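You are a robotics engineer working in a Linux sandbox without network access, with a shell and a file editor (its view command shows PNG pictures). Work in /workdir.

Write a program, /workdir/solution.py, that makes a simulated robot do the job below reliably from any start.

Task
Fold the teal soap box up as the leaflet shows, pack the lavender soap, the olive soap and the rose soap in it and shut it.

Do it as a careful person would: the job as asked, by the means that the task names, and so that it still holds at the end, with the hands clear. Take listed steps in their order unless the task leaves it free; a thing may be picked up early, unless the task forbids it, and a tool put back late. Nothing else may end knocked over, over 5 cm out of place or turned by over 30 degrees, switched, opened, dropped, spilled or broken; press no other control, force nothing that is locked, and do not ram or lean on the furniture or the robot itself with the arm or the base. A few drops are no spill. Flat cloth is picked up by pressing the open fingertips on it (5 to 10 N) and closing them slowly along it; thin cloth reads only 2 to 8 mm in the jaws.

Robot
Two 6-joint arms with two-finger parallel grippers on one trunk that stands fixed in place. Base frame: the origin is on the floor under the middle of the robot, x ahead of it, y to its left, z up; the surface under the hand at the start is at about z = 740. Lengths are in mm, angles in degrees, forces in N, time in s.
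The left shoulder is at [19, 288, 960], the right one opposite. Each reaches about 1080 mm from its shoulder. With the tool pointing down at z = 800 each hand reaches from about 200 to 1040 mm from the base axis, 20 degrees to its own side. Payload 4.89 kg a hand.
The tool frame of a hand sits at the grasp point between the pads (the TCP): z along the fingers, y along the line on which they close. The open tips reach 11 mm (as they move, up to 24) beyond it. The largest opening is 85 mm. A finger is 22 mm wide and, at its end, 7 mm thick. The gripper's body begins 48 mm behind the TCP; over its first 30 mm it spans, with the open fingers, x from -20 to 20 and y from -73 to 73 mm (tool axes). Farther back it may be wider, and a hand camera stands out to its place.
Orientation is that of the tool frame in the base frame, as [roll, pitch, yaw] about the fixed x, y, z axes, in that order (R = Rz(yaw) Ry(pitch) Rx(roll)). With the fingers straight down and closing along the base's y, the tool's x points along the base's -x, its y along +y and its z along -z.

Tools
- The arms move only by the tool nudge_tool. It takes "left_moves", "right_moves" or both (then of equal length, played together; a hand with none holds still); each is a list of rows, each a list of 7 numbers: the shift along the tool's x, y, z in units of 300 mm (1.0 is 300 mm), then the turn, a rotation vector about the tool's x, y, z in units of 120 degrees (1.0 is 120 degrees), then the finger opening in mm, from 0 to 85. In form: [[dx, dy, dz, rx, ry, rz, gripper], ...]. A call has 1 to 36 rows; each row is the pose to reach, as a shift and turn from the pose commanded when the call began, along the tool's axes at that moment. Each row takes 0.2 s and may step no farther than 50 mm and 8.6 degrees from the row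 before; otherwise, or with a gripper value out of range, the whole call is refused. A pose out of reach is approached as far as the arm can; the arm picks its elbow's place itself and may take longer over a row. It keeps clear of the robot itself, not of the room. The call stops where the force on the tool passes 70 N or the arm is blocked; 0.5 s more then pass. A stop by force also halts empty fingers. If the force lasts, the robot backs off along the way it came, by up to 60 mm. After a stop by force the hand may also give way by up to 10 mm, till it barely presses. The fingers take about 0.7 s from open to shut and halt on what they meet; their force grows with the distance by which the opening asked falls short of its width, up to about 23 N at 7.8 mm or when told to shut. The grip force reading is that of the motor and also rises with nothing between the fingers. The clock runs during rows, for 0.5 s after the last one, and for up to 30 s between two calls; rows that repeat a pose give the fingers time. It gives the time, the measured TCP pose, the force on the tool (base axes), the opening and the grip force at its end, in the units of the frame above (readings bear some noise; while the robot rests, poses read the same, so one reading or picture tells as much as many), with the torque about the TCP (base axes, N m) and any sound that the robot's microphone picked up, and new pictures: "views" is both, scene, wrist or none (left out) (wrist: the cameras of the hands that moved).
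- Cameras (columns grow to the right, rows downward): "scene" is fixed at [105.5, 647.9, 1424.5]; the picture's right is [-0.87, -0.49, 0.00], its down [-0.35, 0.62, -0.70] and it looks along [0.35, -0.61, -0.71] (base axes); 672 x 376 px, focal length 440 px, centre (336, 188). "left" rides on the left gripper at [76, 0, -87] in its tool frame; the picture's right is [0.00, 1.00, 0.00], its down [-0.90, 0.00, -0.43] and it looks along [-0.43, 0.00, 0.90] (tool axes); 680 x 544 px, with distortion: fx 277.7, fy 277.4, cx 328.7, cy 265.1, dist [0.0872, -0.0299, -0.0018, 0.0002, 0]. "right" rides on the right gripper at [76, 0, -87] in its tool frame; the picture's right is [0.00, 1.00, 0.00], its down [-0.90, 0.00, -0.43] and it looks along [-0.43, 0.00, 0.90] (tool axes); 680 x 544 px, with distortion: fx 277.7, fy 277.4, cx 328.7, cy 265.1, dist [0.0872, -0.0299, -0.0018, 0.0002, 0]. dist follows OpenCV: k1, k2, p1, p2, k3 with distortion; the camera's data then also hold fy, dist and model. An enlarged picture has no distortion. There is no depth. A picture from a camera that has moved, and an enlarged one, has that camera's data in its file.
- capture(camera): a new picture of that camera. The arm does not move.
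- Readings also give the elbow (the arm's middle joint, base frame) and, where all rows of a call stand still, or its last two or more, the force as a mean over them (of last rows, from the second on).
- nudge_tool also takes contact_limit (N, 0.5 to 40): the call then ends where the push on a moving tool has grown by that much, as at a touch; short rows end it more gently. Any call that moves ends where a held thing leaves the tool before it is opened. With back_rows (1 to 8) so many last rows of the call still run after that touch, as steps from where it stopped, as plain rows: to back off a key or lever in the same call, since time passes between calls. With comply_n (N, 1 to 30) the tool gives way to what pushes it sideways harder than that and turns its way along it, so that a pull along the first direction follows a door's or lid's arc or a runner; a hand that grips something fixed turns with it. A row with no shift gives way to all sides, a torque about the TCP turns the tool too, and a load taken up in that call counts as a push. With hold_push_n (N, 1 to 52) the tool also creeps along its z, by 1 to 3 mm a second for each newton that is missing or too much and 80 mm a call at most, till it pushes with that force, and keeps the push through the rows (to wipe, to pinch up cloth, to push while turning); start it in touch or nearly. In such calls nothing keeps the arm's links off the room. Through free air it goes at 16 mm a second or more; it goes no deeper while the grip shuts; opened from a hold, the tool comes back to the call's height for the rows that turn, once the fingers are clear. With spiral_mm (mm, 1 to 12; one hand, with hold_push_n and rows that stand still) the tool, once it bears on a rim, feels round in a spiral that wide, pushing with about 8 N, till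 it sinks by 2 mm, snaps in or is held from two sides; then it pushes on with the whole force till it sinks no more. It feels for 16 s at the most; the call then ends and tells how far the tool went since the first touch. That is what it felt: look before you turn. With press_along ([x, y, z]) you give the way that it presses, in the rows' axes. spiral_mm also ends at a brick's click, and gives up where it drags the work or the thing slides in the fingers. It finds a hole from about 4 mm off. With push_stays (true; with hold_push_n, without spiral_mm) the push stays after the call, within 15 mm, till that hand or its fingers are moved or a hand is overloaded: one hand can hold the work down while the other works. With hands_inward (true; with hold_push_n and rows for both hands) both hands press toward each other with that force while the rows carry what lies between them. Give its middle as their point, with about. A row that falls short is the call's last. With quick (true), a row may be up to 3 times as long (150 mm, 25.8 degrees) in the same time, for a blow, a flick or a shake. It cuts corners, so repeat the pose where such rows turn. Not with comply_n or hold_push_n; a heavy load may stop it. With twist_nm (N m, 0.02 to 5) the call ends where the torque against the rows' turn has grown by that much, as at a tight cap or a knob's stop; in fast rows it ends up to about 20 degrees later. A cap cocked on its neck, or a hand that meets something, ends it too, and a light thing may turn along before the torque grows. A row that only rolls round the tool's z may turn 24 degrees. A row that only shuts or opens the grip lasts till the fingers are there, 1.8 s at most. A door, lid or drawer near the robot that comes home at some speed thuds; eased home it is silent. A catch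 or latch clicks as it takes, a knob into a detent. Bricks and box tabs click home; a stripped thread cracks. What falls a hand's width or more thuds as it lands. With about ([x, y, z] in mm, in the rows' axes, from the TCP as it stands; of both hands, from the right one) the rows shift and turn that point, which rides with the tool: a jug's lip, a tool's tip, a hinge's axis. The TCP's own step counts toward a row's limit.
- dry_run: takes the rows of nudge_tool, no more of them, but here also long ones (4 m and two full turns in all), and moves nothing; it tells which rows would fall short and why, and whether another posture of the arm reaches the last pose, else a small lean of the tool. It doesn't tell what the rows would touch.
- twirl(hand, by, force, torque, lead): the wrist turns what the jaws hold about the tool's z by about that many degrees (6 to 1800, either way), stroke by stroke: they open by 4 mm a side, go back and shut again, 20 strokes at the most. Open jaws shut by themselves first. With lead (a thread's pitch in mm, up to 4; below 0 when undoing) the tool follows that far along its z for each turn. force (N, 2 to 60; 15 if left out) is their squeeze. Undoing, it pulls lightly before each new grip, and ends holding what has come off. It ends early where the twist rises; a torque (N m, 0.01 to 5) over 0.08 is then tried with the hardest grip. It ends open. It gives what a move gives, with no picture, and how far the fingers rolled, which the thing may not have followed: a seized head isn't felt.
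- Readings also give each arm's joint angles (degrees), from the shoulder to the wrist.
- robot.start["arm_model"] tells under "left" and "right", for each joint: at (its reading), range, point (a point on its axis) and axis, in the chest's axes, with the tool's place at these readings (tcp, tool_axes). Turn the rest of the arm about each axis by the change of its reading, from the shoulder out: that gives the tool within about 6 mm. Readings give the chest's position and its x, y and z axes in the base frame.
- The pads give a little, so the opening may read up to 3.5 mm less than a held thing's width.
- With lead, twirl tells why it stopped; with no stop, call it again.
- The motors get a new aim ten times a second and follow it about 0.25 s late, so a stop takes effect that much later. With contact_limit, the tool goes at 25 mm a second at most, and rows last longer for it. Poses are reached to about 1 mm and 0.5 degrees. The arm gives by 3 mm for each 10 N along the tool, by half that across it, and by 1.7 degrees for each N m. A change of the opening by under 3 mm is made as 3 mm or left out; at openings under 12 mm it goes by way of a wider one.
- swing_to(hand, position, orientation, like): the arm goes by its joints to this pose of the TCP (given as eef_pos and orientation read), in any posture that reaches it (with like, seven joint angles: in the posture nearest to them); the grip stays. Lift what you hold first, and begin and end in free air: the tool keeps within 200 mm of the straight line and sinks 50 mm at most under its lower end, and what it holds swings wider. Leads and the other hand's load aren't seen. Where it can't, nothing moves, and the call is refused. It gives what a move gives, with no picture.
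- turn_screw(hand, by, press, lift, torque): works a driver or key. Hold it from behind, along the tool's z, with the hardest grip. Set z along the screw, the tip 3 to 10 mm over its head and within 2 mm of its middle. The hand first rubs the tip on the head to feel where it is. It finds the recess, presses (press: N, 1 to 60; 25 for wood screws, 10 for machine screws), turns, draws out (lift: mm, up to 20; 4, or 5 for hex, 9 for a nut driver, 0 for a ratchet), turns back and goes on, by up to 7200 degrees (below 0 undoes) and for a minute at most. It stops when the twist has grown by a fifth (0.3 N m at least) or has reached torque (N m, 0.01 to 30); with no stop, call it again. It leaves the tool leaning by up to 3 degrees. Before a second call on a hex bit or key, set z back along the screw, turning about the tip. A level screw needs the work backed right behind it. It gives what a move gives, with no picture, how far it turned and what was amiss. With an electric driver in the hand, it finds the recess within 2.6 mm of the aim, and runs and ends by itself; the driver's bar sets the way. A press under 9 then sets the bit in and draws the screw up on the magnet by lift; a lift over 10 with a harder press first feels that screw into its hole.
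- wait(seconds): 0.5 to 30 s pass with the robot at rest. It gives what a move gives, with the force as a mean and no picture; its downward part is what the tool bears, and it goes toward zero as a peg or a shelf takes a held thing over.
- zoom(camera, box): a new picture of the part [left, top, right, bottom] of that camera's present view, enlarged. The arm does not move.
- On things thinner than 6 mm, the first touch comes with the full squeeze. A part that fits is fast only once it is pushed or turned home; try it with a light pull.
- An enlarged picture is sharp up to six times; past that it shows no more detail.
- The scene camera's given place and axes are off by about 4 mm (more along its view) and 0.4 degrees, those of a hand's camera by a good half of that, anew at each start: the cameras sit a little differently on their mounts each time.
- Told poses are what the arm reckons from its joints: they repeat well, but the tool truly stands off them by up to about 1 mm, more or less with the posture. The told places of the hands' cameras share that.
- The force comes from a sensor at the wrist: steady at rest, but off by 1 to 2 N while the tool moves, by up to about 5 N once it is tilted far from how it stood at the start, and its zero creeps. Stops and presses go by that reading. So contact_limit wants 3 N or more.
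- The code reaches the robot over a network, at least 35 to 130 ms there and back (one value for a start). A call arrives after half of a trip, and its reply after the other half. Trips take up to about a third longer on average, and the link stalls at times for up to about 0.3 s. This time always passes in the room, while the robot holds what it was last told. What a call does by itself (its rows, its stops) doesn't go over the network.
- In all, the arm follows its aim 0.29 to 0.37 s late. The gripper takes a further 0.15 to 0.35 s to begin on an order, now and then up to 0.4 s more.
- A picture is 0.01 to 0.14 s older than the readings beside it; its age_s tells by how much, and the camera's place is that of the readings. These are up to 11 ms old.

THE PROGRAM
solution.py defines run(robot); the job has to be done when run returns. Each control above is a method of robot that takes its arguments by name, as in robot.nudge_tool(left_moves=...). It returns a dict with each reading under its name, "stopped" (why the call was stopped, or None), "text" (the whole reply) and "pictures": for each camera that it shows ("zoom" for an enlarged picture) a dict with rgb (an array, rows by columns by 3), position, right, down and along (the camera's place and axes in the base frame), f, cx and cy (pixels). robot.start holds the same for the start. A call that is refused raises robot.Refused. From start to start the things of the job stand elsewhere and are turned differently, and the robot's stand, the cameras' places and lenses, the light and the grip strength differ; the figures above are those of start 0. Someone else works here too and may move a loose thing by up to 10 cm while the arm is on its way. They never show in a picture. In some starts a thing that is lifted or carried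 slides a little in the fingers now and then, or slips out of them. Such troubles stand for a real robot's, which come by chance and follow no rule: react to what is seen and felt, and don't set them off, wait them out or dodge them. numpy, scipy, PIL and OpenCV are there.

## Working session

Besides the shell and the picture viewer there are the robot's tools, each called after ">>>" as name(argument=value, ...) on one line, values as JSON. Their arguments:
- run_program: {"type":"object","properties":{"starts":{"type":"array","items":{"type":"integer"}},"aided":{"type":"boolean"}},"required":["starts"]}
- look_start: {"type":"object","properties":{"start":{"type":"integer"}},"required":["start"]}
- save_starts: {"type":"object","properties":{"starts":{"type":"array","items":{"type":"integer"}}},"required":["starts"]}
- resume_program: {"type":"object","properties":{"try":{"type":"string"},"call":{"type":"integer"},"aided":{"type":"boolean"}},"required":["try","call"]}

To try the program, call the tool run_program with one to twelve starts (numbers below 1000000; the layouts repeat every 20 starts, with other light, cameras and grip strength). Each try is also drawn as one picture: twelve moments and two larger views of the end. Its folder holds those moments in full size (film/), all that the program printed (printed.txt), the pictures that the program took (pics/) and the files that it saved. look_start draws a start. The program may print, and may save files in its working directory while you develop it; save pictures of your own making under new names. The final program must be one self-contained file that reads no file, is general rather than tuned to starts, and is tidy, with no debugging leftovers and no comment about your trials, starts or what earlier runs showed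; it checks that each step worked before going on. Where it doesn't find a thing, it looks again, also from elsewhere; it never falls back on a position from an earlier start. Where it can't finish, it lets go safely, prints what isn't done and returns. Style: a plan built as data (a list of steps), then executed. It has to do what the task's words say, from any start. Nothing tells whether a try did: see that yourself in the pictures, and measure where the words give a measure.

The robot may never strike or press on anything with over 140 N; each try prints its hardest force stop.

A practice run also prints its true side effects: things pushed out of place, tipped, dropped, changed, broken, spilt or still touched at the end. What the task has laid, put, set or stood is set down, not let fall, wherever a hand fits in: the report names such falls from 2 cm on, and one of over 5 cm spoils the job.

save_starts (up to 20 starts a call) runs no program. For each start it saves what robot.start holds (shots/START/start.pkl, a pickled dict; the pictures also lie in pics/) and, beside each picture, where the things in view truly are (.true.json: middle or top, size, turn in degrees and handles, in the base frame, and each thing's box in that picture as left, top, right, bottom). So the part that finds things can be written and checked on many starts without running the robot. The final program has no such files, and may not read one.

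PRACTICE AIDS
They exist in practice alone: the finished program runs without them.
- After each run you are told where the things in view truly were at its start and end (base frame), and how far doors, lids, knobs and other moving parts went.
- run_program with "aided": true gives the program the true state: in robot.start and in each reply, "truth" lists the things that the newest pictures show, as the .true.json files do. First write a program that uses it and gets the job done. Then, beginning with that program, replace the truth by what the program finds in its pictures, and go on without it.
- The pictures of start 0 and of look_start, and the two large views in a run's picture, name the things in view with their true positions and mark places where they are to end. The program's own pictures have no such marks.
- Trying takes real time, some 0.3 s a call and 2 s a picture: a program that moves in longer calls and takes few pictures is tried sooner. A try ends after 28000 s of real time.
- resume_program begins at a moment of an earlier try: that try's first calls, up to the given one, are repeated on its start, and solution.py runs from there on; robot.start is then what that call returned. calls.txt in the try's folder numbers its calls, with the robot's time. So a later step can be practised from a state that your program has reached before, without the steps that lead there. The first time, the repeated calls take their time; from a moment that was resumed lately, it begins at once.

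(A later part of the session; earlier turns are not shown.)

```bash
cd /workdir; wc -l src/*.py dev/*.py
```

```text
run036: hovering 0.7 above table makes the finger ride over the card edge (BAD, keep tip on table). slide_by_side works precisely
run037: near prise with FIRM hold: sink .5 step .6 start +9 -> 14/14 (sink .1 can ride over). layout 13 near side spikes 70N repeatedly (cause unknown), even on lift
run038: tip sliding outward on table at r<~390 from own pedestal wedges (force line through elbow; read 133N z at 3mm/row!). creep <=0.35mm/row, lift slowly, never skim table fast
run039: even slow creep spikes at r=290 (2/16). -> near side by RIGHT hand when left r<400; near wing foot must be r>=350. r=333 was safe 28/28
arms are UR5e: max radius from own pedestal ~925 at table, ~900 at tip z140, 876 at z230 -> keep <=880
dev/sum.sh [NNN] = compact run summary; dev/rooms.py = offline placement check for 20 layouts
   155 src/a_head.py
   235 src/b_vision.py
   152 src/c_rig.py
   144 src/d_room.py
   471 src/e_steps.py
   222 src/f_pack.py
    77 src/g_plan.py
     1 dev/_state.py
     1 dev/all.py
    15 dev/cam.py
    39 dev/e1.py
    20 dev/e2.py
     3 dev/e3.py
     5 dev/ed.py
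    85 dev/harness.py
    34 dev/lay.py
    85 dev/lib0.py
     4 dev/off.py
    62 dev/ops.py
    50 dev/ops2.py
    55 dev/ops3.py
    26 dev/ops4.py
    12 dev/ov.py
     8 dev/res.py
    28 dev/rooms.py
    12 dev/t1.py
    28 dev/t2.py
    23 dev/t3.py
    12 dev/t4.py
    23 dev/x1.py
    18 dev/x2.py
  2105 total
```

```bash
cd /workdir; cat src/a_head.py src/b_vision.py
```

```text
"""Fold the teal soap box, pack the three soaps in it and shut it.

Lengths are in mm, angles in degrees, forces in N.  Heights count from the table.  The box frame
has its origin in the middle of the box's base, X along the long walls (away from the robot) and
Y toward the lid (to the robot's left).
"""
import re
from collections import namedtuple
from itertools import product

import cv2
import numpy as np
from scipy.ndimage import map_coordinates, maximum_filter1d
from scipy.optimize import least_squares, minimize
from scipy.spatial.transform import Rotation

TABLE = 740.0
UP = np.array([0.0, 0.0, 1.0])
HANDS = ("left", "right")
OTHER = {"left": "right", "right": "left"}
OWN_SIDE = {"left": 1, "right": -1}
ENDS = {"near": -1, "far": 1}
SOAP_SIZE = np.array([68.0, 44.0, 19.0])

# Colours are (log red/green, log blue/green), counted from those of the table top.
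COLOURS = {"table": (0.0, -0.01), "white": (-0.10, 0.17), "teal": (-0.70, 0.20),
           "lavender": (0.05, 0.50), "olive": (-0.21, -0.23), "rose": (0.13, 0.27)}
SOAPS = ("lavender", "olive", "rose")


class Trouble(Exception):
    """A step did not go as planned."""


def turn(axis, degrees):
    return Rotation.from_rotvec(np.multiply(axis, degrees), degrees=True).as_matrix()


def polar(degrees):
    return np.array([np.cos(np.radians(degrees)), np.sin(np.radians(degrees))])


def placed(points, pose):
    """Points (X, Y) of a thing that lies at pose (x, y, yaw), in the base frame."""
    return np.asarray(points, float) @ turn(UP, pose[2])[:2, :2].T + pose[:2]


def grid(xs, ys):
    return np.stack(np.meshgrid(xs, ys, indexing="ij"), -1).astype(float)


# ---------------------------------------------------------------- the blank

HALF_CARD = 1.4
Panel = namedtuple("Panel", "parent hinge out outline")


def strip(y0, y1, half0, half1):
    return [(-half0, y0), (half0, y0), (half1, y1), (-half1, y1)]


def blank_panels():
    """Each panel with its parent, a point on its crease, the way out from it and its outline."""
    panels = {
        "base": (None, (0, 0), (0, 0), strip(-71.5, 71.5, 101.5, 101.5)),
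        "front wall": ("base", (0, -71.5), (0, -1), strip(-71.5, -116.6, 101.5, 101.5)),
        "wall top": ("front wall", (0, -116.6), (0, -1), strip(-116.6, -123.2, 98.7, 98.7)),
        "inner wall": ("wall top", (0, -123.2), (0, -1), strip(-123.2, -167.3, 98.0, 95.3)),
        "back wall": ("base", (0, 71.5), (0, 1), strip(71.5, 116.7, 101.5, 101.5)),
        "lid": ("back wall", (0, 116.7), (0, 1), strip(116.7, 249.7, 97.2, 97.2)),
        "flap": ("lid", (0, 249.7), (0, 1), strip(249.7, 286.5, 91.8, 80.3)),
    }
    pairs = {
        "side": ("base", (101.5, 0), (1, 0),
                 [(101.5, -68.2), (146.5, -68.2), (146.5, 68.2), (101.5, 68.2)]),
        "front ear": ("side", (0, -68.2), (0, -1),
                      [(144.5, -68.2), (144.5, -108), (134.8, -127.5), (106.2, -127.5), (106.2, -68.2)]),
        "back ear": ("side", (0, 68.2), (0, 1),
                     [(144.5, 68.2), (144.5, 100), (134.8, 119.8), (106.2, 119.8), (106.2, 68.2)]),
        "wing": ("lid", (97.2, 0), (1, 0),
                 [(97.2, 123), (106, 126.5), (118.2, 137.7), (133.8, 164), (133.8, 229.3), (97.2, 243.3)]),
    }
    for end, sign in ENDS.items():
        for name, (parent, *shape) in pairs.items():
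            parent = f"{end} side" if parent == "side" else parent
            panels[f"{end} {name}"] = (parent, *(np.multiply(part, (sign, 1)) for part in shape))
    return {name: Panel(parent, *(np.array(part, float) for part in shape))
            for name, (parent, *shape) in panels.items()}


PANELS = blank_panels()
Rim = namedtuple("Rim", "panel point out creased")


def panel_edges(panel):
    """Start, end and outward normal of each edge of a panel."""
    middle = panel.outline.mean(0)
    for a, b in zip(panel.outline, np.roll(panel.outline, -1, 0)):
        out = np.array([b[1] - a[1], a[0] - b[0]]) / np.linalg.norm(b - a)
        yield a, b, out * np.sign(out @ (a - middle))


def rim_points(spacing=4.0):
    """Points along the edges of all panels, in the flat blank."""
    rows = []
    for index, (name, panel) in enumerate(PANELS.items()):
        creases = [p for n, p in PANELS.items() if p.parent and name in (n, p.parent)]
        for a, b, out in panel_edges(panel):
            creased = any(abs((a - p.hinge) @ p.out) + abs((b - p.hinge) @ p.out) < 0.1 for p in creases)
            count = max(1, int(np.linalg.norm(b - a) / spacing))
            for share in (np.arange(count) + 1) / (count + 1):
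                rows.append((index, (*(a + share * (b - a)), 0.0), (*out, 0.0), creased))
    return Rim(*(np.array(column) for column in zip(*rows)))


RIM = rim_points()


def panel_frames(pose, angles):
    """Rotations and shifts that take each panel from the flat blank to where it is."""
    frames = {}
    for name, panel in PANELS.items():
        if panel.parent is None:
            frames[name] = turn(UP, pose[2]), np.array([pose[0], pose[1], HALF_CARD])
            continue
        axes, shift = frames[panel.parent]
        hinge = np.array([*panel.hinge, 0.0])
        folded = axes @ turn((panel.out[1], -panel.out[0], 0), angles[name]) if angles[name] else axes
        frames[name] = folded, shift + (axes - folded) @ hinge
    return tuple(np.array(column) for column in zip(*frames.values()))


def crease_range(name, step):
    """Angles at which a crease may be found: ears can bend backward, walls stop at the sides."""
    return np.arange(-34.5 if name.endswith("ear") else 0.5, 92 if name in ("front wall", "back wall") else 125, step)


def panel_corners(pose, angles):
    return [panel.outline @ axes[:, :2].T + shift
            for panel, axes, shift in zip(PANELS.values(), *panel_frames(pose, angles))]


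def card_along(eye, points, frames):
    """Where the ray from the eye through each point first meets card: 1 is at the point."""
    nearest = np.full(len(points), np.inf)
    for panel, axes, shift in zip(PANELS.values(), *frames):
        start, rays = (eye - shift) @ axes, (points - eye) @ axes
        share = -start[2] / np.where(np.abs(rays[:, 2]) < 1e-9, 1e-9, rays[:, 2])
        spots = start[:2] + share[:, None] * rays[:, :2]
        inside = share > 0
        for a, _, out in panel_edges(panel):
            inside &= (spots - a) @ out < 0.3
        nearest = np.where(inside, np.minimum(nearest, share), nearest)
    return nearest


# ---------------------------------------------------------------- pictures

CLEAR_ROWS = 300
TEAL_EDGE = -0.33


class View:
    """A hand camera's picture.  mounts holds the shift and turn by which each camera is off."""

    def __init__(self, picture, hand, mounts):
        self.hand, self.mounts, self.lens = hand, mounts, picture
        self.told_axes = np.array([picture["right"], picture["down"], picture["along"]], float)
        self.told_eye = np.array(picture["position"], float) - TABLE * UP
        rgb = picture["rgb"].astype(np.float32)
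        colour = np.log((rgb[..., [0, 2]] + 12) / (rgb[..., [1]] + 12))
        red, blue = colour[..., 0], colour[..., 1]
        woody = (red > -0.02) & (red < 0.32) & (blue > -0.5) & (blue < -0.14) & (rgb[..., 1] > 80)
        if woody.sum() < 500:
            raise Trouble("the table is not in view")
        self.colour = colour - np.median(colour[woody], 0).astype(np.float32)
        self.red = self.colour[..., 0].copy()
        self.dark = (rgb.max(2) < 75) & (self.red > TEAL_EDGE)
        gripper = cv2.morphologyEx(self.dark.astype(np.uint8), cv2.MORPH_OPEN, np.ones((9, 9)))
        self.clear = cv2.dilate(gripper, np.ones((13, 13))) == 0
        self.clear[CLEAR_ROWS:] = False

    def camera(self):
        mount = self.mounts[self.hand]
        return self.told_eye + mount[:3] @ self.told_axes, turn(mount[3:], 1) @ self.told_axes

    def project(self, points):
        """Pixels of points; those outside the lens's field get a place off the picture."""
        eye, axes = self.camera()
        seen = (points - eye) @ axes.T
        x, y = (seen[..., i] / np.maximum(seen[..., 2], 1e-3) for i in (0, 1))
        k1, k2, p1, p2, k3 = self.lens["dist"]
        r2 = x * x + y * y
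        bulge = 1 + r2 * (k1 + r2 * (k2 + r2 * k3))
        u = x * bulge + 2 * p1 * x * y + p2 * (r2 + 2 * x * x)
        v = y * bulge + p1 * (r2 + 2 * y * y) + 2 * p2 * x * y
        pixels = np.stack([self.lens["cx"] + self.lens["f"] * u, self.lens["cy"] + self.lens["fy"] * v], -1)
        return np.where((r2 < 2.2)[..., None], pixels, -50.0)

    @staticmethod
    def read(layer, pixels, order=0):
        return map_coordinates(layer, [pixels[..., 1], pixels[..., 0]], order=order)

    def kinds(self):
        """For each pixel the index of the nearest of COLOURS, or -1 where it is too dark to tell."""
        colour = cv2.GaussianBlur(self.colour, (0, 0), 0.8)
        distances = [((colour - np.float32(known)) ** 2).sum(2) for known in COLOURS.values()]
        return np.where(self.dark, -1, np.argmin(distances, 0))

    def rim_in_sight(self, frames):
        """The rim points at which this picture should change from teal to something else."""
        eye = self.camera()[0]
        axes, shifts = (part[RIM.panel] for part in frames)
        middles = np.einsum("nij,nj->ni", axes, RIM.point) + shifts
        outs = np.einsum("nij,nj->ni", axes, RIM.out)
        faces = HALF_CARD * np.sign(((eye - middles) * axes[:, :, 2]).sum(1))
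        points = middles + faces[:, None] * axes[:, :, 2]
        pixels = self.project(points)
        along = self.project(points + np.cross(axes[:, :, 2], outs)) - pixels
        normals = along[:, ::-1] * (1, -1) / (np.linalg.norm(along, axis=1, keepdims=True) + 1e-9)
        width = ((self.project(points + outs) - pixels) * normals).sum(1)
        rays = (eye - points) / np.linalg.norm(eye - points, axis=1, keepdims=True)
        cut_shows = ~RIM.creased & ((rays * outs).sum(1) > 0.5)
        against_room = np.isinf(card_along(eye, middles + 5.5 * outs, frames))
        wanted = ((cut_shows | against_room) & (card_along(eye, points, frames) > 0.99)
                  & self.read(self.clear, pixels) & (np.abs(width) > 0.1))
        index = np.flatnonzero(wanted)
        return index, faces[index], pixels[index], (normals * np.sign(width)[:, None])[index]

    def teal_within(self, frames):
        """The teal pixels less the other ones inside the outline of the box."""
        points = np.einsum("nij,nj->ni", frames[0][RIM.panel], RIM.point) + frames[1][RIM.panel]
        pixels, inside = self.project(points), np.zeros(self.red.shape, np.uint8)
        for index in range(len(PANELS)):
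            outline = pixels[(RIM.panel == index) & (pixels[:, 0] != -50)]
            if len(outline) > 2:
                cv2.fillPoly(inside, [np.int32(np.round(outline))], 1)
        colours = self.red[(inside > 0) & self.clear]
        return np.count_nonzero(colours < TEAL_EDGE) - np.count_nonzero(colours > TEAL_EDGE / 3)

    def edges_near(self, pixels, normals, span):
        """How far along each normal teal ends; NaN where it does not within span pixels."""
        offsets = np.arange(-span, span + 0.1, 0.5)
        probes = pixels[:, None] + offsets[None, :, None] * normals[:, None]
        level = self.read(self.red, probes, order=1) - TEAL_EDGE
        ends = (level[:, :-1] < 0) & (level[:, 1:] >= 0) & self.read(self.clear, probes[:, 1:])
        places = offsets[:-1] + 0.5 * level[:, :-1] / np.minimum(level[:, :-1] - level[:, 1:], -1e-6)
        best = np.argmin(np.where(ends, np.abs(places), np.inf), 1)
        return np.where(ends.any(1), places[np.arange(len(best)), best], np.nan)


class Box:
    """Where the box is believed to lie and how far each of its creases is folded."""

    def __init__(self, pose=(0, 0, 0), angles=None):
        self.pose = np.array(pose, float)
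        self.angles = angles or {name: 0.0 for name in PANELS if name != "base"}

    def become(self, other):
        self.pose, self.angles = other.pose, other.angles

    def frames(self):
        return panel_frames(self.pose, self.angles)

    def matches(self, views, span=2.5):
        """For each rim point in sight, whether the pictures bear it out."""
        frames = self.frames()
        return np.concatenate([np.isfinite(view.edges_near(*view.rim_in_sight(frames)[2:], span)) for view in views])

    def agreement(self, views):
        found = self.matches(views)
        return found.sum() / max(len(found), 40)

    def evidence(self, views, span):
        """Edges that are found and card that looks teal count for the present shape, others against."""
        found, frames = self.matches(views, span), self.frames()
        return 1.5 * found.sum() - 0.5 * len(found) + sum(view.teal_within(frames) for view in views) / 25

    def fit(self, views, spans=(8, 4, 2.5), leeway=1.5, loose=(), mounts=None):
        """Fit the pose, the folded creases and, if given, the cameras' mounts to the pictures."""
        creases = [name for name, angle in self.angles.items() if angle]
        hands = list(mounts or ())
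        first = np.concatenate([self.pose, [self.angles[name] for name in creases], np.zeros(6 * len(hands))])
        spread = np.concatenate([[leeway, leeway, leeway / 3], [4 if name in loose else 1 for name in creases],
                                 ([2.5] * 3 + [0.25] * 3) * len(hands)])

        def adopt(values):
            self.pose = values[:3].copy()
            self.angles.update(zip(creases, values[3:]))
            for hand, mount in zip(hands, values[3 + len(creases):].reshape(-1, 6)):
                mounts[hand] = mount.copy()

        def misfit(values):
            adopt(values)
            axes, shifts = self.frames()
            errors = [(values - first) / spread]
            for view, panel, local, seen, normals in sightings:
                points = np.einsum("nij,nj->ni", axes[panel], local) + shifts[panel]
                error = ((view.project(points) - seen) * normals).sum(1)
                errors.append(error / np.sqrt(1 + np.abs(error) * 6 / span))
            return np.concatenate(errors)

        values = first
        for span in spans:
            sightings = []
            for view in views:
                index, faces, pixels, normals = view.rim_in_sight(self.frames())
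                offsets = view.edges_near(pixels, normals, span)
                found = np.isfinite(offsets)
                local = RIM.point[index] + faces[:, None] * UP
                seen = pixels + offsets[:, None] * normals
                sightings.append((view, RIM.panel[index][found], local[found], seen[found], normals[found]))
            values = least_squares(misfit, values, max_nfev=8, x_scale=np.minimum(spread, 3)).x
            adopt(values)

    def varied(self, pose=None, angles=()):
        return Box(self.pose if pose is None else pose, {**self.angles, **dict(angles)})

    def measured(self, views, *names):
        """The box with these creases measured anywhere in their range."""
        box = self
        if len(names) > 1:
            shapes = product(*(crease_range(name, 15) for name in names))
            box = max((self.varied(angles=zip(names, shape)) for shape in shapes), key=lambda b: b.evidence(views, 5))
        for name in names:
            trials = [box.varied(angles={name: angle}) for angle in crease_range(name, 2.5)]
            scores = np.array([trial.evidence(views, 3.5) for trial in trials])
            peaks = sorted(np.flatnonzero(scores == maximum_filter1d(scores, 7)), key=lambda peak: -scores[peak])[:3]
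            for peak in peaks:
                trials[peak].fit(views, spans=(5, 2.5), loose=names)
            box = max((trials[peak] for peak in peaks), key=lambda b: b.evidence(views, 2))
        return box


# ---------------------------------------------------------------- the table from above

CELL = 4.0
MAP_X, MAP_Y = np.arange(100, 1000, CELL), np.arange(-700, 800, CELL)


def kind_maps(views, height=0.0):
    """For each picture, the kind of colour seen at each cell of the table; -2 where unseen."""
    cells = grid(MAP_X, MAP_Y)
    points = np.dstack([cells, np.full(cells.shape[:2], height)])
    maps = []
    for view in views:
        pixels = view.project(points)
        maps.append(np.where(view.read(view.clear, pixels), view.read(view.kinds(), pixels), -2))
    return np.array(maps)


def is_kind(kinds, *names):
    return np.isin(kinds, [list(COLOURS).index(name) for name in names])


def to_cells(points):
    return (np.asarray(points)[..., :2] - (MAP_X[0], MAP_Y[0])) / CELL


def paint(shape, polygons):
    """A map of the cells inside any of the polygons, which are given in cells."""
    mask = np.zeros(shape, np.uint8)
    for polygon in polygons:
        cv2.fillConvexPoly(mask, np.int32(np.round(polygon[:, ::-1] * 8)), 1, shift=3)
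    return mask


def search_box(box, views):
    """Look over the whole table for a box of that shape."""
    maps = kind_maps(views)
    teal, seen = is_kind(maps, "teal").sum(0), (maps > -2).sum(0)
    votes = np.where(seen > 0, 2 * teal / np.maximum(seen, 1) - 1, 0).astype(np.float32)
    radius = int(320 / CELL)
    padded = np.pad(votes, radius)
    matches = []
    for yaw in np.arange(-90, 90, 3.0):
        corners = [part[:, :2] / CELL + radius for part in panel_corners((0, 0, yaw), box.angles)]
        shape = paint((2 * radius + 1,) * 2, corners).astype(np.float32)
        _, score, _, (column, row) = cv2.minMaxLoc(cv2.matchTemplate(padded, shape, cv2.TM_CCORR))
        matches.append((score, (MAP_X[row], MAP_Y[column], yaw)))

    def misfit(pose):
        return -sum(view.teal_within(panel_frames(pose, box.angles)) for view in views)

    fits = [minimize(misfit, guess, method="Nelder-Mead", options={
        "initial_simplex": guess + np.vstack([np.zeros(3), np.diag([25, 25, 8])]), "xatol": 1, "fatol": 50})
        for guess in (np.array(max(matches)[1]), box.pose)]
    found = box.varied(min(fits, key=lambda fit: fit.fun).x)
    found.fit(views, spans=(12, 8, 4, 2.5), leeway=50)
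    return found
```

```bash
cd /workdir; cat src/c_rig.py src/d_room.py
```

```text
# ---------------------------------------------------------------- the hands

Way = namedtuple("Way", "tip axes opening", defaults=(None, None, None))
BASE_FRAME = np.zeros(3)
ROWS_PER_CALL = 24


def fingers_down(spin=0.0, lean=0.0):
    """Tool axes.  At spin 0 the fingers close along Y; lean tips the hand's body toward +Y."""
    return turn((-1, 0, 0), lean) @ turn(UP, spin) @ np.diag([-1.0, 1.0, -1.0])


def crosswise(hand, lean=0.0):
    """Fingers close along X; the camera, and the body by lean, go away from the other hand."""
    return fingers_down(-90 * OWN_SIDE[hand], lean * OWN_SIDE[hand])


def at_pose(way, pose, rise=0.0, opening=None):
    """A way that is given in the frame of a thing, in the base frame with the thing at that pose."""
    spin = turn(UP, pose[2])
    return Way((*pose[:2], rise) + spin @ way.tip, spin @ way.axes, opening)


def tip_length(opening):
    """How far the fingertips reach beyond the TCP."""
    return 24.3 - 57.15 + np.sqrt(57.15 ** 2 - (opening / 2 - 5.5) ** 2)


class Rig:
    """Moves the fingertips along ways that are given in the frame of a thing on the table."""

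    def __init__(self, robot):
        self.robot, self.reply = robot, robot.start
        self.frame = BASE_FRAME
        self.aim = {hand: self.measured(hand) for hand in HANDS}
        self.opening = {hand: float(np.clip(self.gap(hand), 0, 85)) for hand in HANDS}
        self.mounts = {hand: np.zeros(6) for hand in HANDS}
        self.clicks = 0

    def call(self, control, **arguments):
        self.reply = getattr(self.robot, control)(**arguments)
        self.clicks += sum(line.count("click") for line in self.reply["text"].splitlines() if "heard" in line)

    def measured(self, hand):
        axes = Rotation.from_euler("xyz", self.reply[f"{hand}_orientation"], degrees=True).as_matrix()
        return np.array(self.reply[f"{hand}_eef_pos"], float), axes

    def frame_in_base(self):
        return np.array([self.frame[0], self.frame[1], TABLE]), turn(UP, self.frame[2])

    def tip(self, hand):
        (origin, spin), (tcp, axes) = self.frame_in_base(), self.measured(hand)
        return (tcp + axes[:, 2] * tip_length(self.opening[hand]) - origin) @ spin

    def axes(self, hand):
        return self.frame_in_base()[1].T @ self.aim[hand][1]

    def force(self, hand):
        force = self.reply.get(f"{hand}_mean force") or self.reply[f"{hand}_contact_force"]
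        return np.array(force) @ self.frame_in_base()[1]

    def gap(self, hand):
        return self.reply[f"{hand}_gripper_width"]

    def view(self, hand):
        return View(self.robot.capture(camera=hand)["pictures"][hand], hand, self.mounts)

    def wait(self, seconds):
        self.call("wait", seconds=seconds)

    def key_poses(self, hand, ways):
        origin, spin = self.frame_in_base()
        (tcp, axes), opening = self.aim[hand], self.opening[hand]
        poses = [(tcp, axes, opening)]
        for way in ways:
            axes = axes if way.axes is None else spin @ way.axes
            opening = opening if way.opening is None else way.opening
            if way.tip is not None:
                tcp = origin + spin @ np.array(way.tip, float) - axes[:, 2] * tip_length(opening)
            poses.append((tcp, axes, opening))
        return poses

    def rows(self, ways, step):
        """The poses of each hand, row by row, such that the hands pass their ways together."""
        keys = {hand: self.key_poses(hand, ways[hand]) for hand in ways}
        rows = {hand: [] for hand in ways}
        for leg in range(max(len(way) for way in ways.values())):
            ends = {hand: (poses + poses[-1:] * (leg + 1))[leg:leg + 2] for hand, poses in keys.items()}
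            swings = {hand: Rotation.from_matrix(a[1].T @ b[1]).as_rotvec(degrees=True)
                      for hand, (a, b) in ends.items()}
            count = int(np.ceil(max(1, *(np.linalg.norm(swing) / 6 for swing in swings.values()),
                                    *(np.linalg.norm(b[0] - a[0]) / step for a, b in ends.values()))))
            for hand, (a, b) in ends.items():
                rows[hand] += [(a[0] + share * (b[0] - a[0]), a[1] @ turn(swings[hand], share), b[2])
                               for share in np.arange(1, count + 1) / count]
        return rows

    def play(self, rows, **options):
        """Send one call's rows.  Gives the reason why it ended early, if it did."""
        moves = {}
        for hand, poses in rows.items():
            here, facing = self.aim[hand]
            moves[f"{hand}_moves"] = [
                [*((tcp - here) @ facing / 300).tolist(),
                 *(Rotation.from_matrix(facing.T @ axes).as_rotvec(degrees=True) / 120).tolist(), float(opening)]
                for tcp, axes, opening in poses]
        self.call("nudge_tool", **moves, **options)
        stop = self.reply["stopped"] or ("out of reach" if "out of reach" in self.reply["text"] else None)
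        for hand, poses in rows.items():
            tcp, axes, self.opening[hand] = poses[-1]
            self.aim[hand] = self.measured(hand) if stop or "hold_push_n" in options else (tcp, axes)
        return stop

    def move_both(self, ways, step=25.0, rest=0, may_stop=False, **options):
        """Pass the ways, at most step mm a row, then rest some rows.  Tells whether a stop came."""
        rows = {hand: poses + poses[-1:] * rest for hand, poses in self.rows(ways, step).items()}
        while any(rows.values()):
            played = ROWS_PER_CALL
            stop = self.play({hand: poses[:played] for hand, poses in rows.items()}, **options)
            if stop and may_stop:
                return True
            if stop:
                # Card that gives way between the fingers is reported like a thing that is lost.
                gave_way = re.search(r"row (\d+).*held thing left", stop)
                if not gave_way:
                    raise Trouble(f"a move ended early ({stop})")
                played = max(1, int(gave_way.group(1)))
            rows = {hand: poses[played:] for hand, poses in rows.items()}
        return False

    def move(self, hand, *ways, **options):
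        return self.move_both({hand: ways}, **options)

    def feel(self, hand, *ways, limit=4.0, step=2.0):
        """Move gently until something is touched.  Tells whether it was."""
        return self.move(hand, *ways, step=step, may_stop=True, contact_limit=limit)

    def press(self, hand, force, *ways, stays=True, **options):
        """Press straight down; the push stays while the other hand works."""
        along = (-UP @ self.axes(hand)).tolist()
        self.move(hand, *(ways or [Way()]), hold_push_n=force, push_stays=stays, press_along=along,
                  **{"rest": 8, **options})

    def lift(self, hand, height):
        """Rise straight up, then take the aim from the reading, as a push leaves it too deep."""
        x, y, z = self.tip(hand)
        self.move(hand, *(Way((x, y, level)) for level in (z + 1.5, z + 4, z + 10, max(height, z + 20))), rest=2)
        (tcp, axes), (aim, facing) = self.measured(hand), self.aim[hand]
        askew = np.degrees(Rotation.from_matrix(axes.T @ facing).magnitude())
        self.aim[hand] = (tcp if np.linalg.norm(tcp - aim) > 1.2 else aim, axes if askew > 0.7 else facing)


# ---------------------------------------------------------------- soaps, and room to work

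def soap_outline(pose, spacing=6.0):
    half = SOAP_SIZE[:2] / 2
    corners = half * [(-1, -1), (1, -1), (1, 1), (-1, 1), (-1, -1)]
    sides = [np.linspace(a, b, int(np.linalg.norm(b - a) / spacing)) for a, b in zip(corners, corners[1:])]
    return placed(np.vstack(sides), pose)


def spot_soap(name, views):
    """The pose of a soap that lies flat, from the picture that shows it best; None if none does."""
    ways = polar(np.arange(0, 360, 15.0))
    corners = (SOAP_SIZE[:2] / 2 - 4) * [(-1, -1), (1, -1), (1, 1), (-1, 1)]
    found = []
    for view in views:
        eye = view.camera()[0]
        mask = is_kind(view.kinds(), name) & view.clear
        mask = cv2.morphologyEx(mask.astype(np.uint8), cv2.MORPH_OPEN, np.ones((3, 3)))
        cells = grid(MAP_X, MAP_Y)
        seen = view.read(mask, view.project(np.dstack([cells, np.full(cells.shape[:2], 15.0)])))
        heaps = cv2.blur(seen.astype(np.float32), (17, 17))
        if heaps.max() < 0.15:
            continue
        middle = cells[np.unravel_index(np.argmax(cv2.GaussianBlur(heaps, (0, 0), 3)), heaps.shape)]
        near = middle + grid(*[np.arange(-60, 60, 0.7)] * 2).reshape(-1, 2)
        points = near[view.read(mask, view.project(np.c_[near, np.full(len(near), 15.0)])) > 0]
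        extents = np.percentile(points @ ways, 99.7, axis=0)

        def misfit(values):
            top = placed(corners, values[:3])
            foot = top + (eye[:2] - top) * 11 / (eye[2] - 4)
            return (np.vstack([top, foot]) @ ways).max(0) + 3 + values[3] - extents

        x, y = np.linalg.eigh(np.cov(points.T))[1][:, 1]
        fit = least_squares(misfit, [*points.mean(0), np.degrees(np.arctan2(y, x)), 0])
        error = np.sqrt(np.mean(fit.fun ** 2)) + abs(fit.x[3]) / 2
        if error < 3.0:
            found.append((error + np.linalg.norm(eye - (*middle, 0)) / 150, fit.x[:3]))
    return min(found, key=lambda entry: entry[0])[1] if found else None


def box_rim(box, pose):
    """The box's rim points with the box at that pose."""
    axes, shifts = (part[RIM.panel] for part in panel_frames(pose, box.angles))
    return np.einsum("nij,nj->ni", axes, RIM.point) + shifts


# What each stage of the work needs round the box.  hands: places with the room wanted there from
# tall things and from soaps.  feet: places where a finger stands on the table.  wrists: places
# where a wrist comes nearest to the robot, with the reach wanted there beyond the least.  A tightly
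# folded arm can wedge its fingertips on the table, hence the extra reach where they touch it.
Needs = namedtuple("Needs", "hands feet wrists")
SIDE_NEEDS = {end: Needs(hands=[(160 * sign, 10, 54, 34)], feet=[(162 * sign, 0)], wrists=[(169 * sign, 0, 0)])
              for end, sign in ENDS.items()}
TRAY_NEEDS = Needs(
    hands=[(160, 10, 54, 34), (-160, 10, 54, 34), (145, 104, 50, 30), (-145, 104, 50, 30),
           (145, -104, 50, 30), (-145, -104, 50, 30), (0, -190, 70, 40), (0, -280, 75, 0)],
    feet=[(-166, 0)], wrists=[(-169, 0, 0), (-145, 143, 0), (-145, -143, 0), (0, -176, 100), (0, -337, 0)])
LID_NEEDS = Needs(
    hands=[(150, 200, 50, 34), (-150, 200, 50, 34), (0, 300, 75, 40), (0, 400, 80, 0), (0, -200, 75, 0),
           (60, 0, 65, 0)],
    feet=[(-154, 200)], wrists=[(-143, 200, 80), (0, 296, 80), (-97, 355, 0), (0, 520, 0)])
SHUT_NEEDS = Needs(hands=[(0, 300, 75, 0), (0, 400, 80, 0), (0, -200, 75, 0)],
                   feet=[(-100, 0)], wrists=[(0, 400, 0), (0, 520, 0), (0, -260, 0)])
PEDESTALS = np.array([(60, 420), (60, -420)])
LEAST_REACH, EASY_REACH, MOST_REACH = 274, 600, 885
LEAN_REACH = 4.9    # mm by which a wrist moves out for each degree that the hand leans


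def reaches(points):
    """How far the left and the right arm have to reach for these points."""
    return np.linalg.norm(points[..., None, :] - PEDESTALS, axis=-1)


def handier(*points):
    """The hand that gets at all these points with more ease."""
    return HANDS[np.argmin(np.abs(reaches(np.array(points)) - EASY_REACH).max(0))]


class Room:
    """The table's near edge, and how far each place on the table is from anything tall."""

    def __init__(self, views, box, soaps):
        maps = kind_maps(views)
        seen = (maps > -2).sum(0)
        bare = (2 * is_kind(maps, "table").sum(0) >= seen) & (seen > 0)
        known = [to_cells(part) for part in panel_corners(box.pose, box.angles)]
        known = cv2.dilate(paint(bare.shape, known), np.ones((5, 5)))
        for pose in soaps.values():
            known |= cv2.dilate(paint(bare.shape, [to_cells(soap_outline(pose))]), np.ones((11, 11)))
        free = cv2.medianBlur((bare | (known > 0)).astype(np.uint8), 3)
        abreast = np.abs(MAP_Y - box.pose[1]) < 350
        self.edge = MAP_X[np.argmax(free[:, abreast].mean(1) > 0.6)]
        free[MAP_X < self.edge + 20] = 1
        self.distances = cv2.distanceTransform(free, cv2.DIST_L2, 5) * CELL - CELL / 2

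    def from_tall(self, points):
        return map_coordinates(self.distances, np.moveaxis(to_cells(points), -1, 0), order=1)

    @staticmethod
    def from_soaps(points, soaps):
        distances = np.full(np.shape(points)[:-1], 500.0)
        for pose in soaps:
            beyond = np.abs((points - pose[:2]) @ turn(UP, pose[2])[:2, :2]) - SOAP_SIZE[:2] / 2
            distances = np.minimum(distances, np.linalg.norm(np.maximum(beyond, 0), axis=-1))
        return distances

    @staticmethod
    def from_pedestals(points):
        return reaches(points).min(-1) - LEAST_REACH

    def shortfall(self, needs, places, yaw, soaps, margin=0.0):
        """By how many mm the hands would be cramped with the box at each of these places."""
        needs = Needs(*map(np.array, needs))
        hands, feet, wrists = (places[..., None, :] + placed(part[:, :2], (0, 0, yaw)) for part in needs)
        ends = places[..., None, :] + placed([(-85, 0), (85, 0)], (0, 0, yaw))
        wants = [needs.hands[:, 2] - self.from_tall(hands), needs.hands[:, 3] - self.from_soaps(hands, soaps),
                 self.edge - feet[..., 0], needs.wrists[:, 2] - self.from_pedestals(wrists),
                 reaches(ends).max(-1) - MOST_REACH]
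        return np.maximum(np.concatenate(wants, -1).max(-1) + margin, 0)

    def can_slide(self, rim, start, goal, soaps):
        def gap(share):
            points = placed(rim, start + share * (goal - start))
            return min(self.from_tall(points).min(), self.from_soaps(points, soaps).min())

        return gap(1) > 12 and all(gap(share) > min(gap(0) - 2 + 16 * share, 12) for share in np.arange(1, 16) / 16)

    def best_place(self, box, stages, soaps, yaws):
        """The best pose for these stages, the first above all, that the box can be slid to in one go."""
        places = grid(np.arange(340, 700, 4.0), np.arange(-120, 380, 8.0)).reshape(-1, 2)
        costs = np.array([
            sum(self.shortfall(needs, places, yaw, soaps, margin=12) * weight for needs, weight in zip(stages, (1, 0.2)))
            + 0.02 * np.maximum(places[:, 1] - 120, 0) + 0.2 * max(abs(yaw) - 6, 0)
            + 0.02 * np.linalg.norm(places - box.pose[:2], axis=1) + 0.03 * abs(yaw - box.pose[2]) for yaw in yaws])
        rim = box_rim(box, (0, 0, 0))[::4, :2]
        for index in np.argsort(costs, axis=None)[:40000:2]:
            row, column = np.unravel_index(index, costs.shape)
            goal = np.array([*places[column], yaws[row]])
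            if self.can_slide(rim, box.pose, goal, soaps):
                return goal
        return box.pose
```

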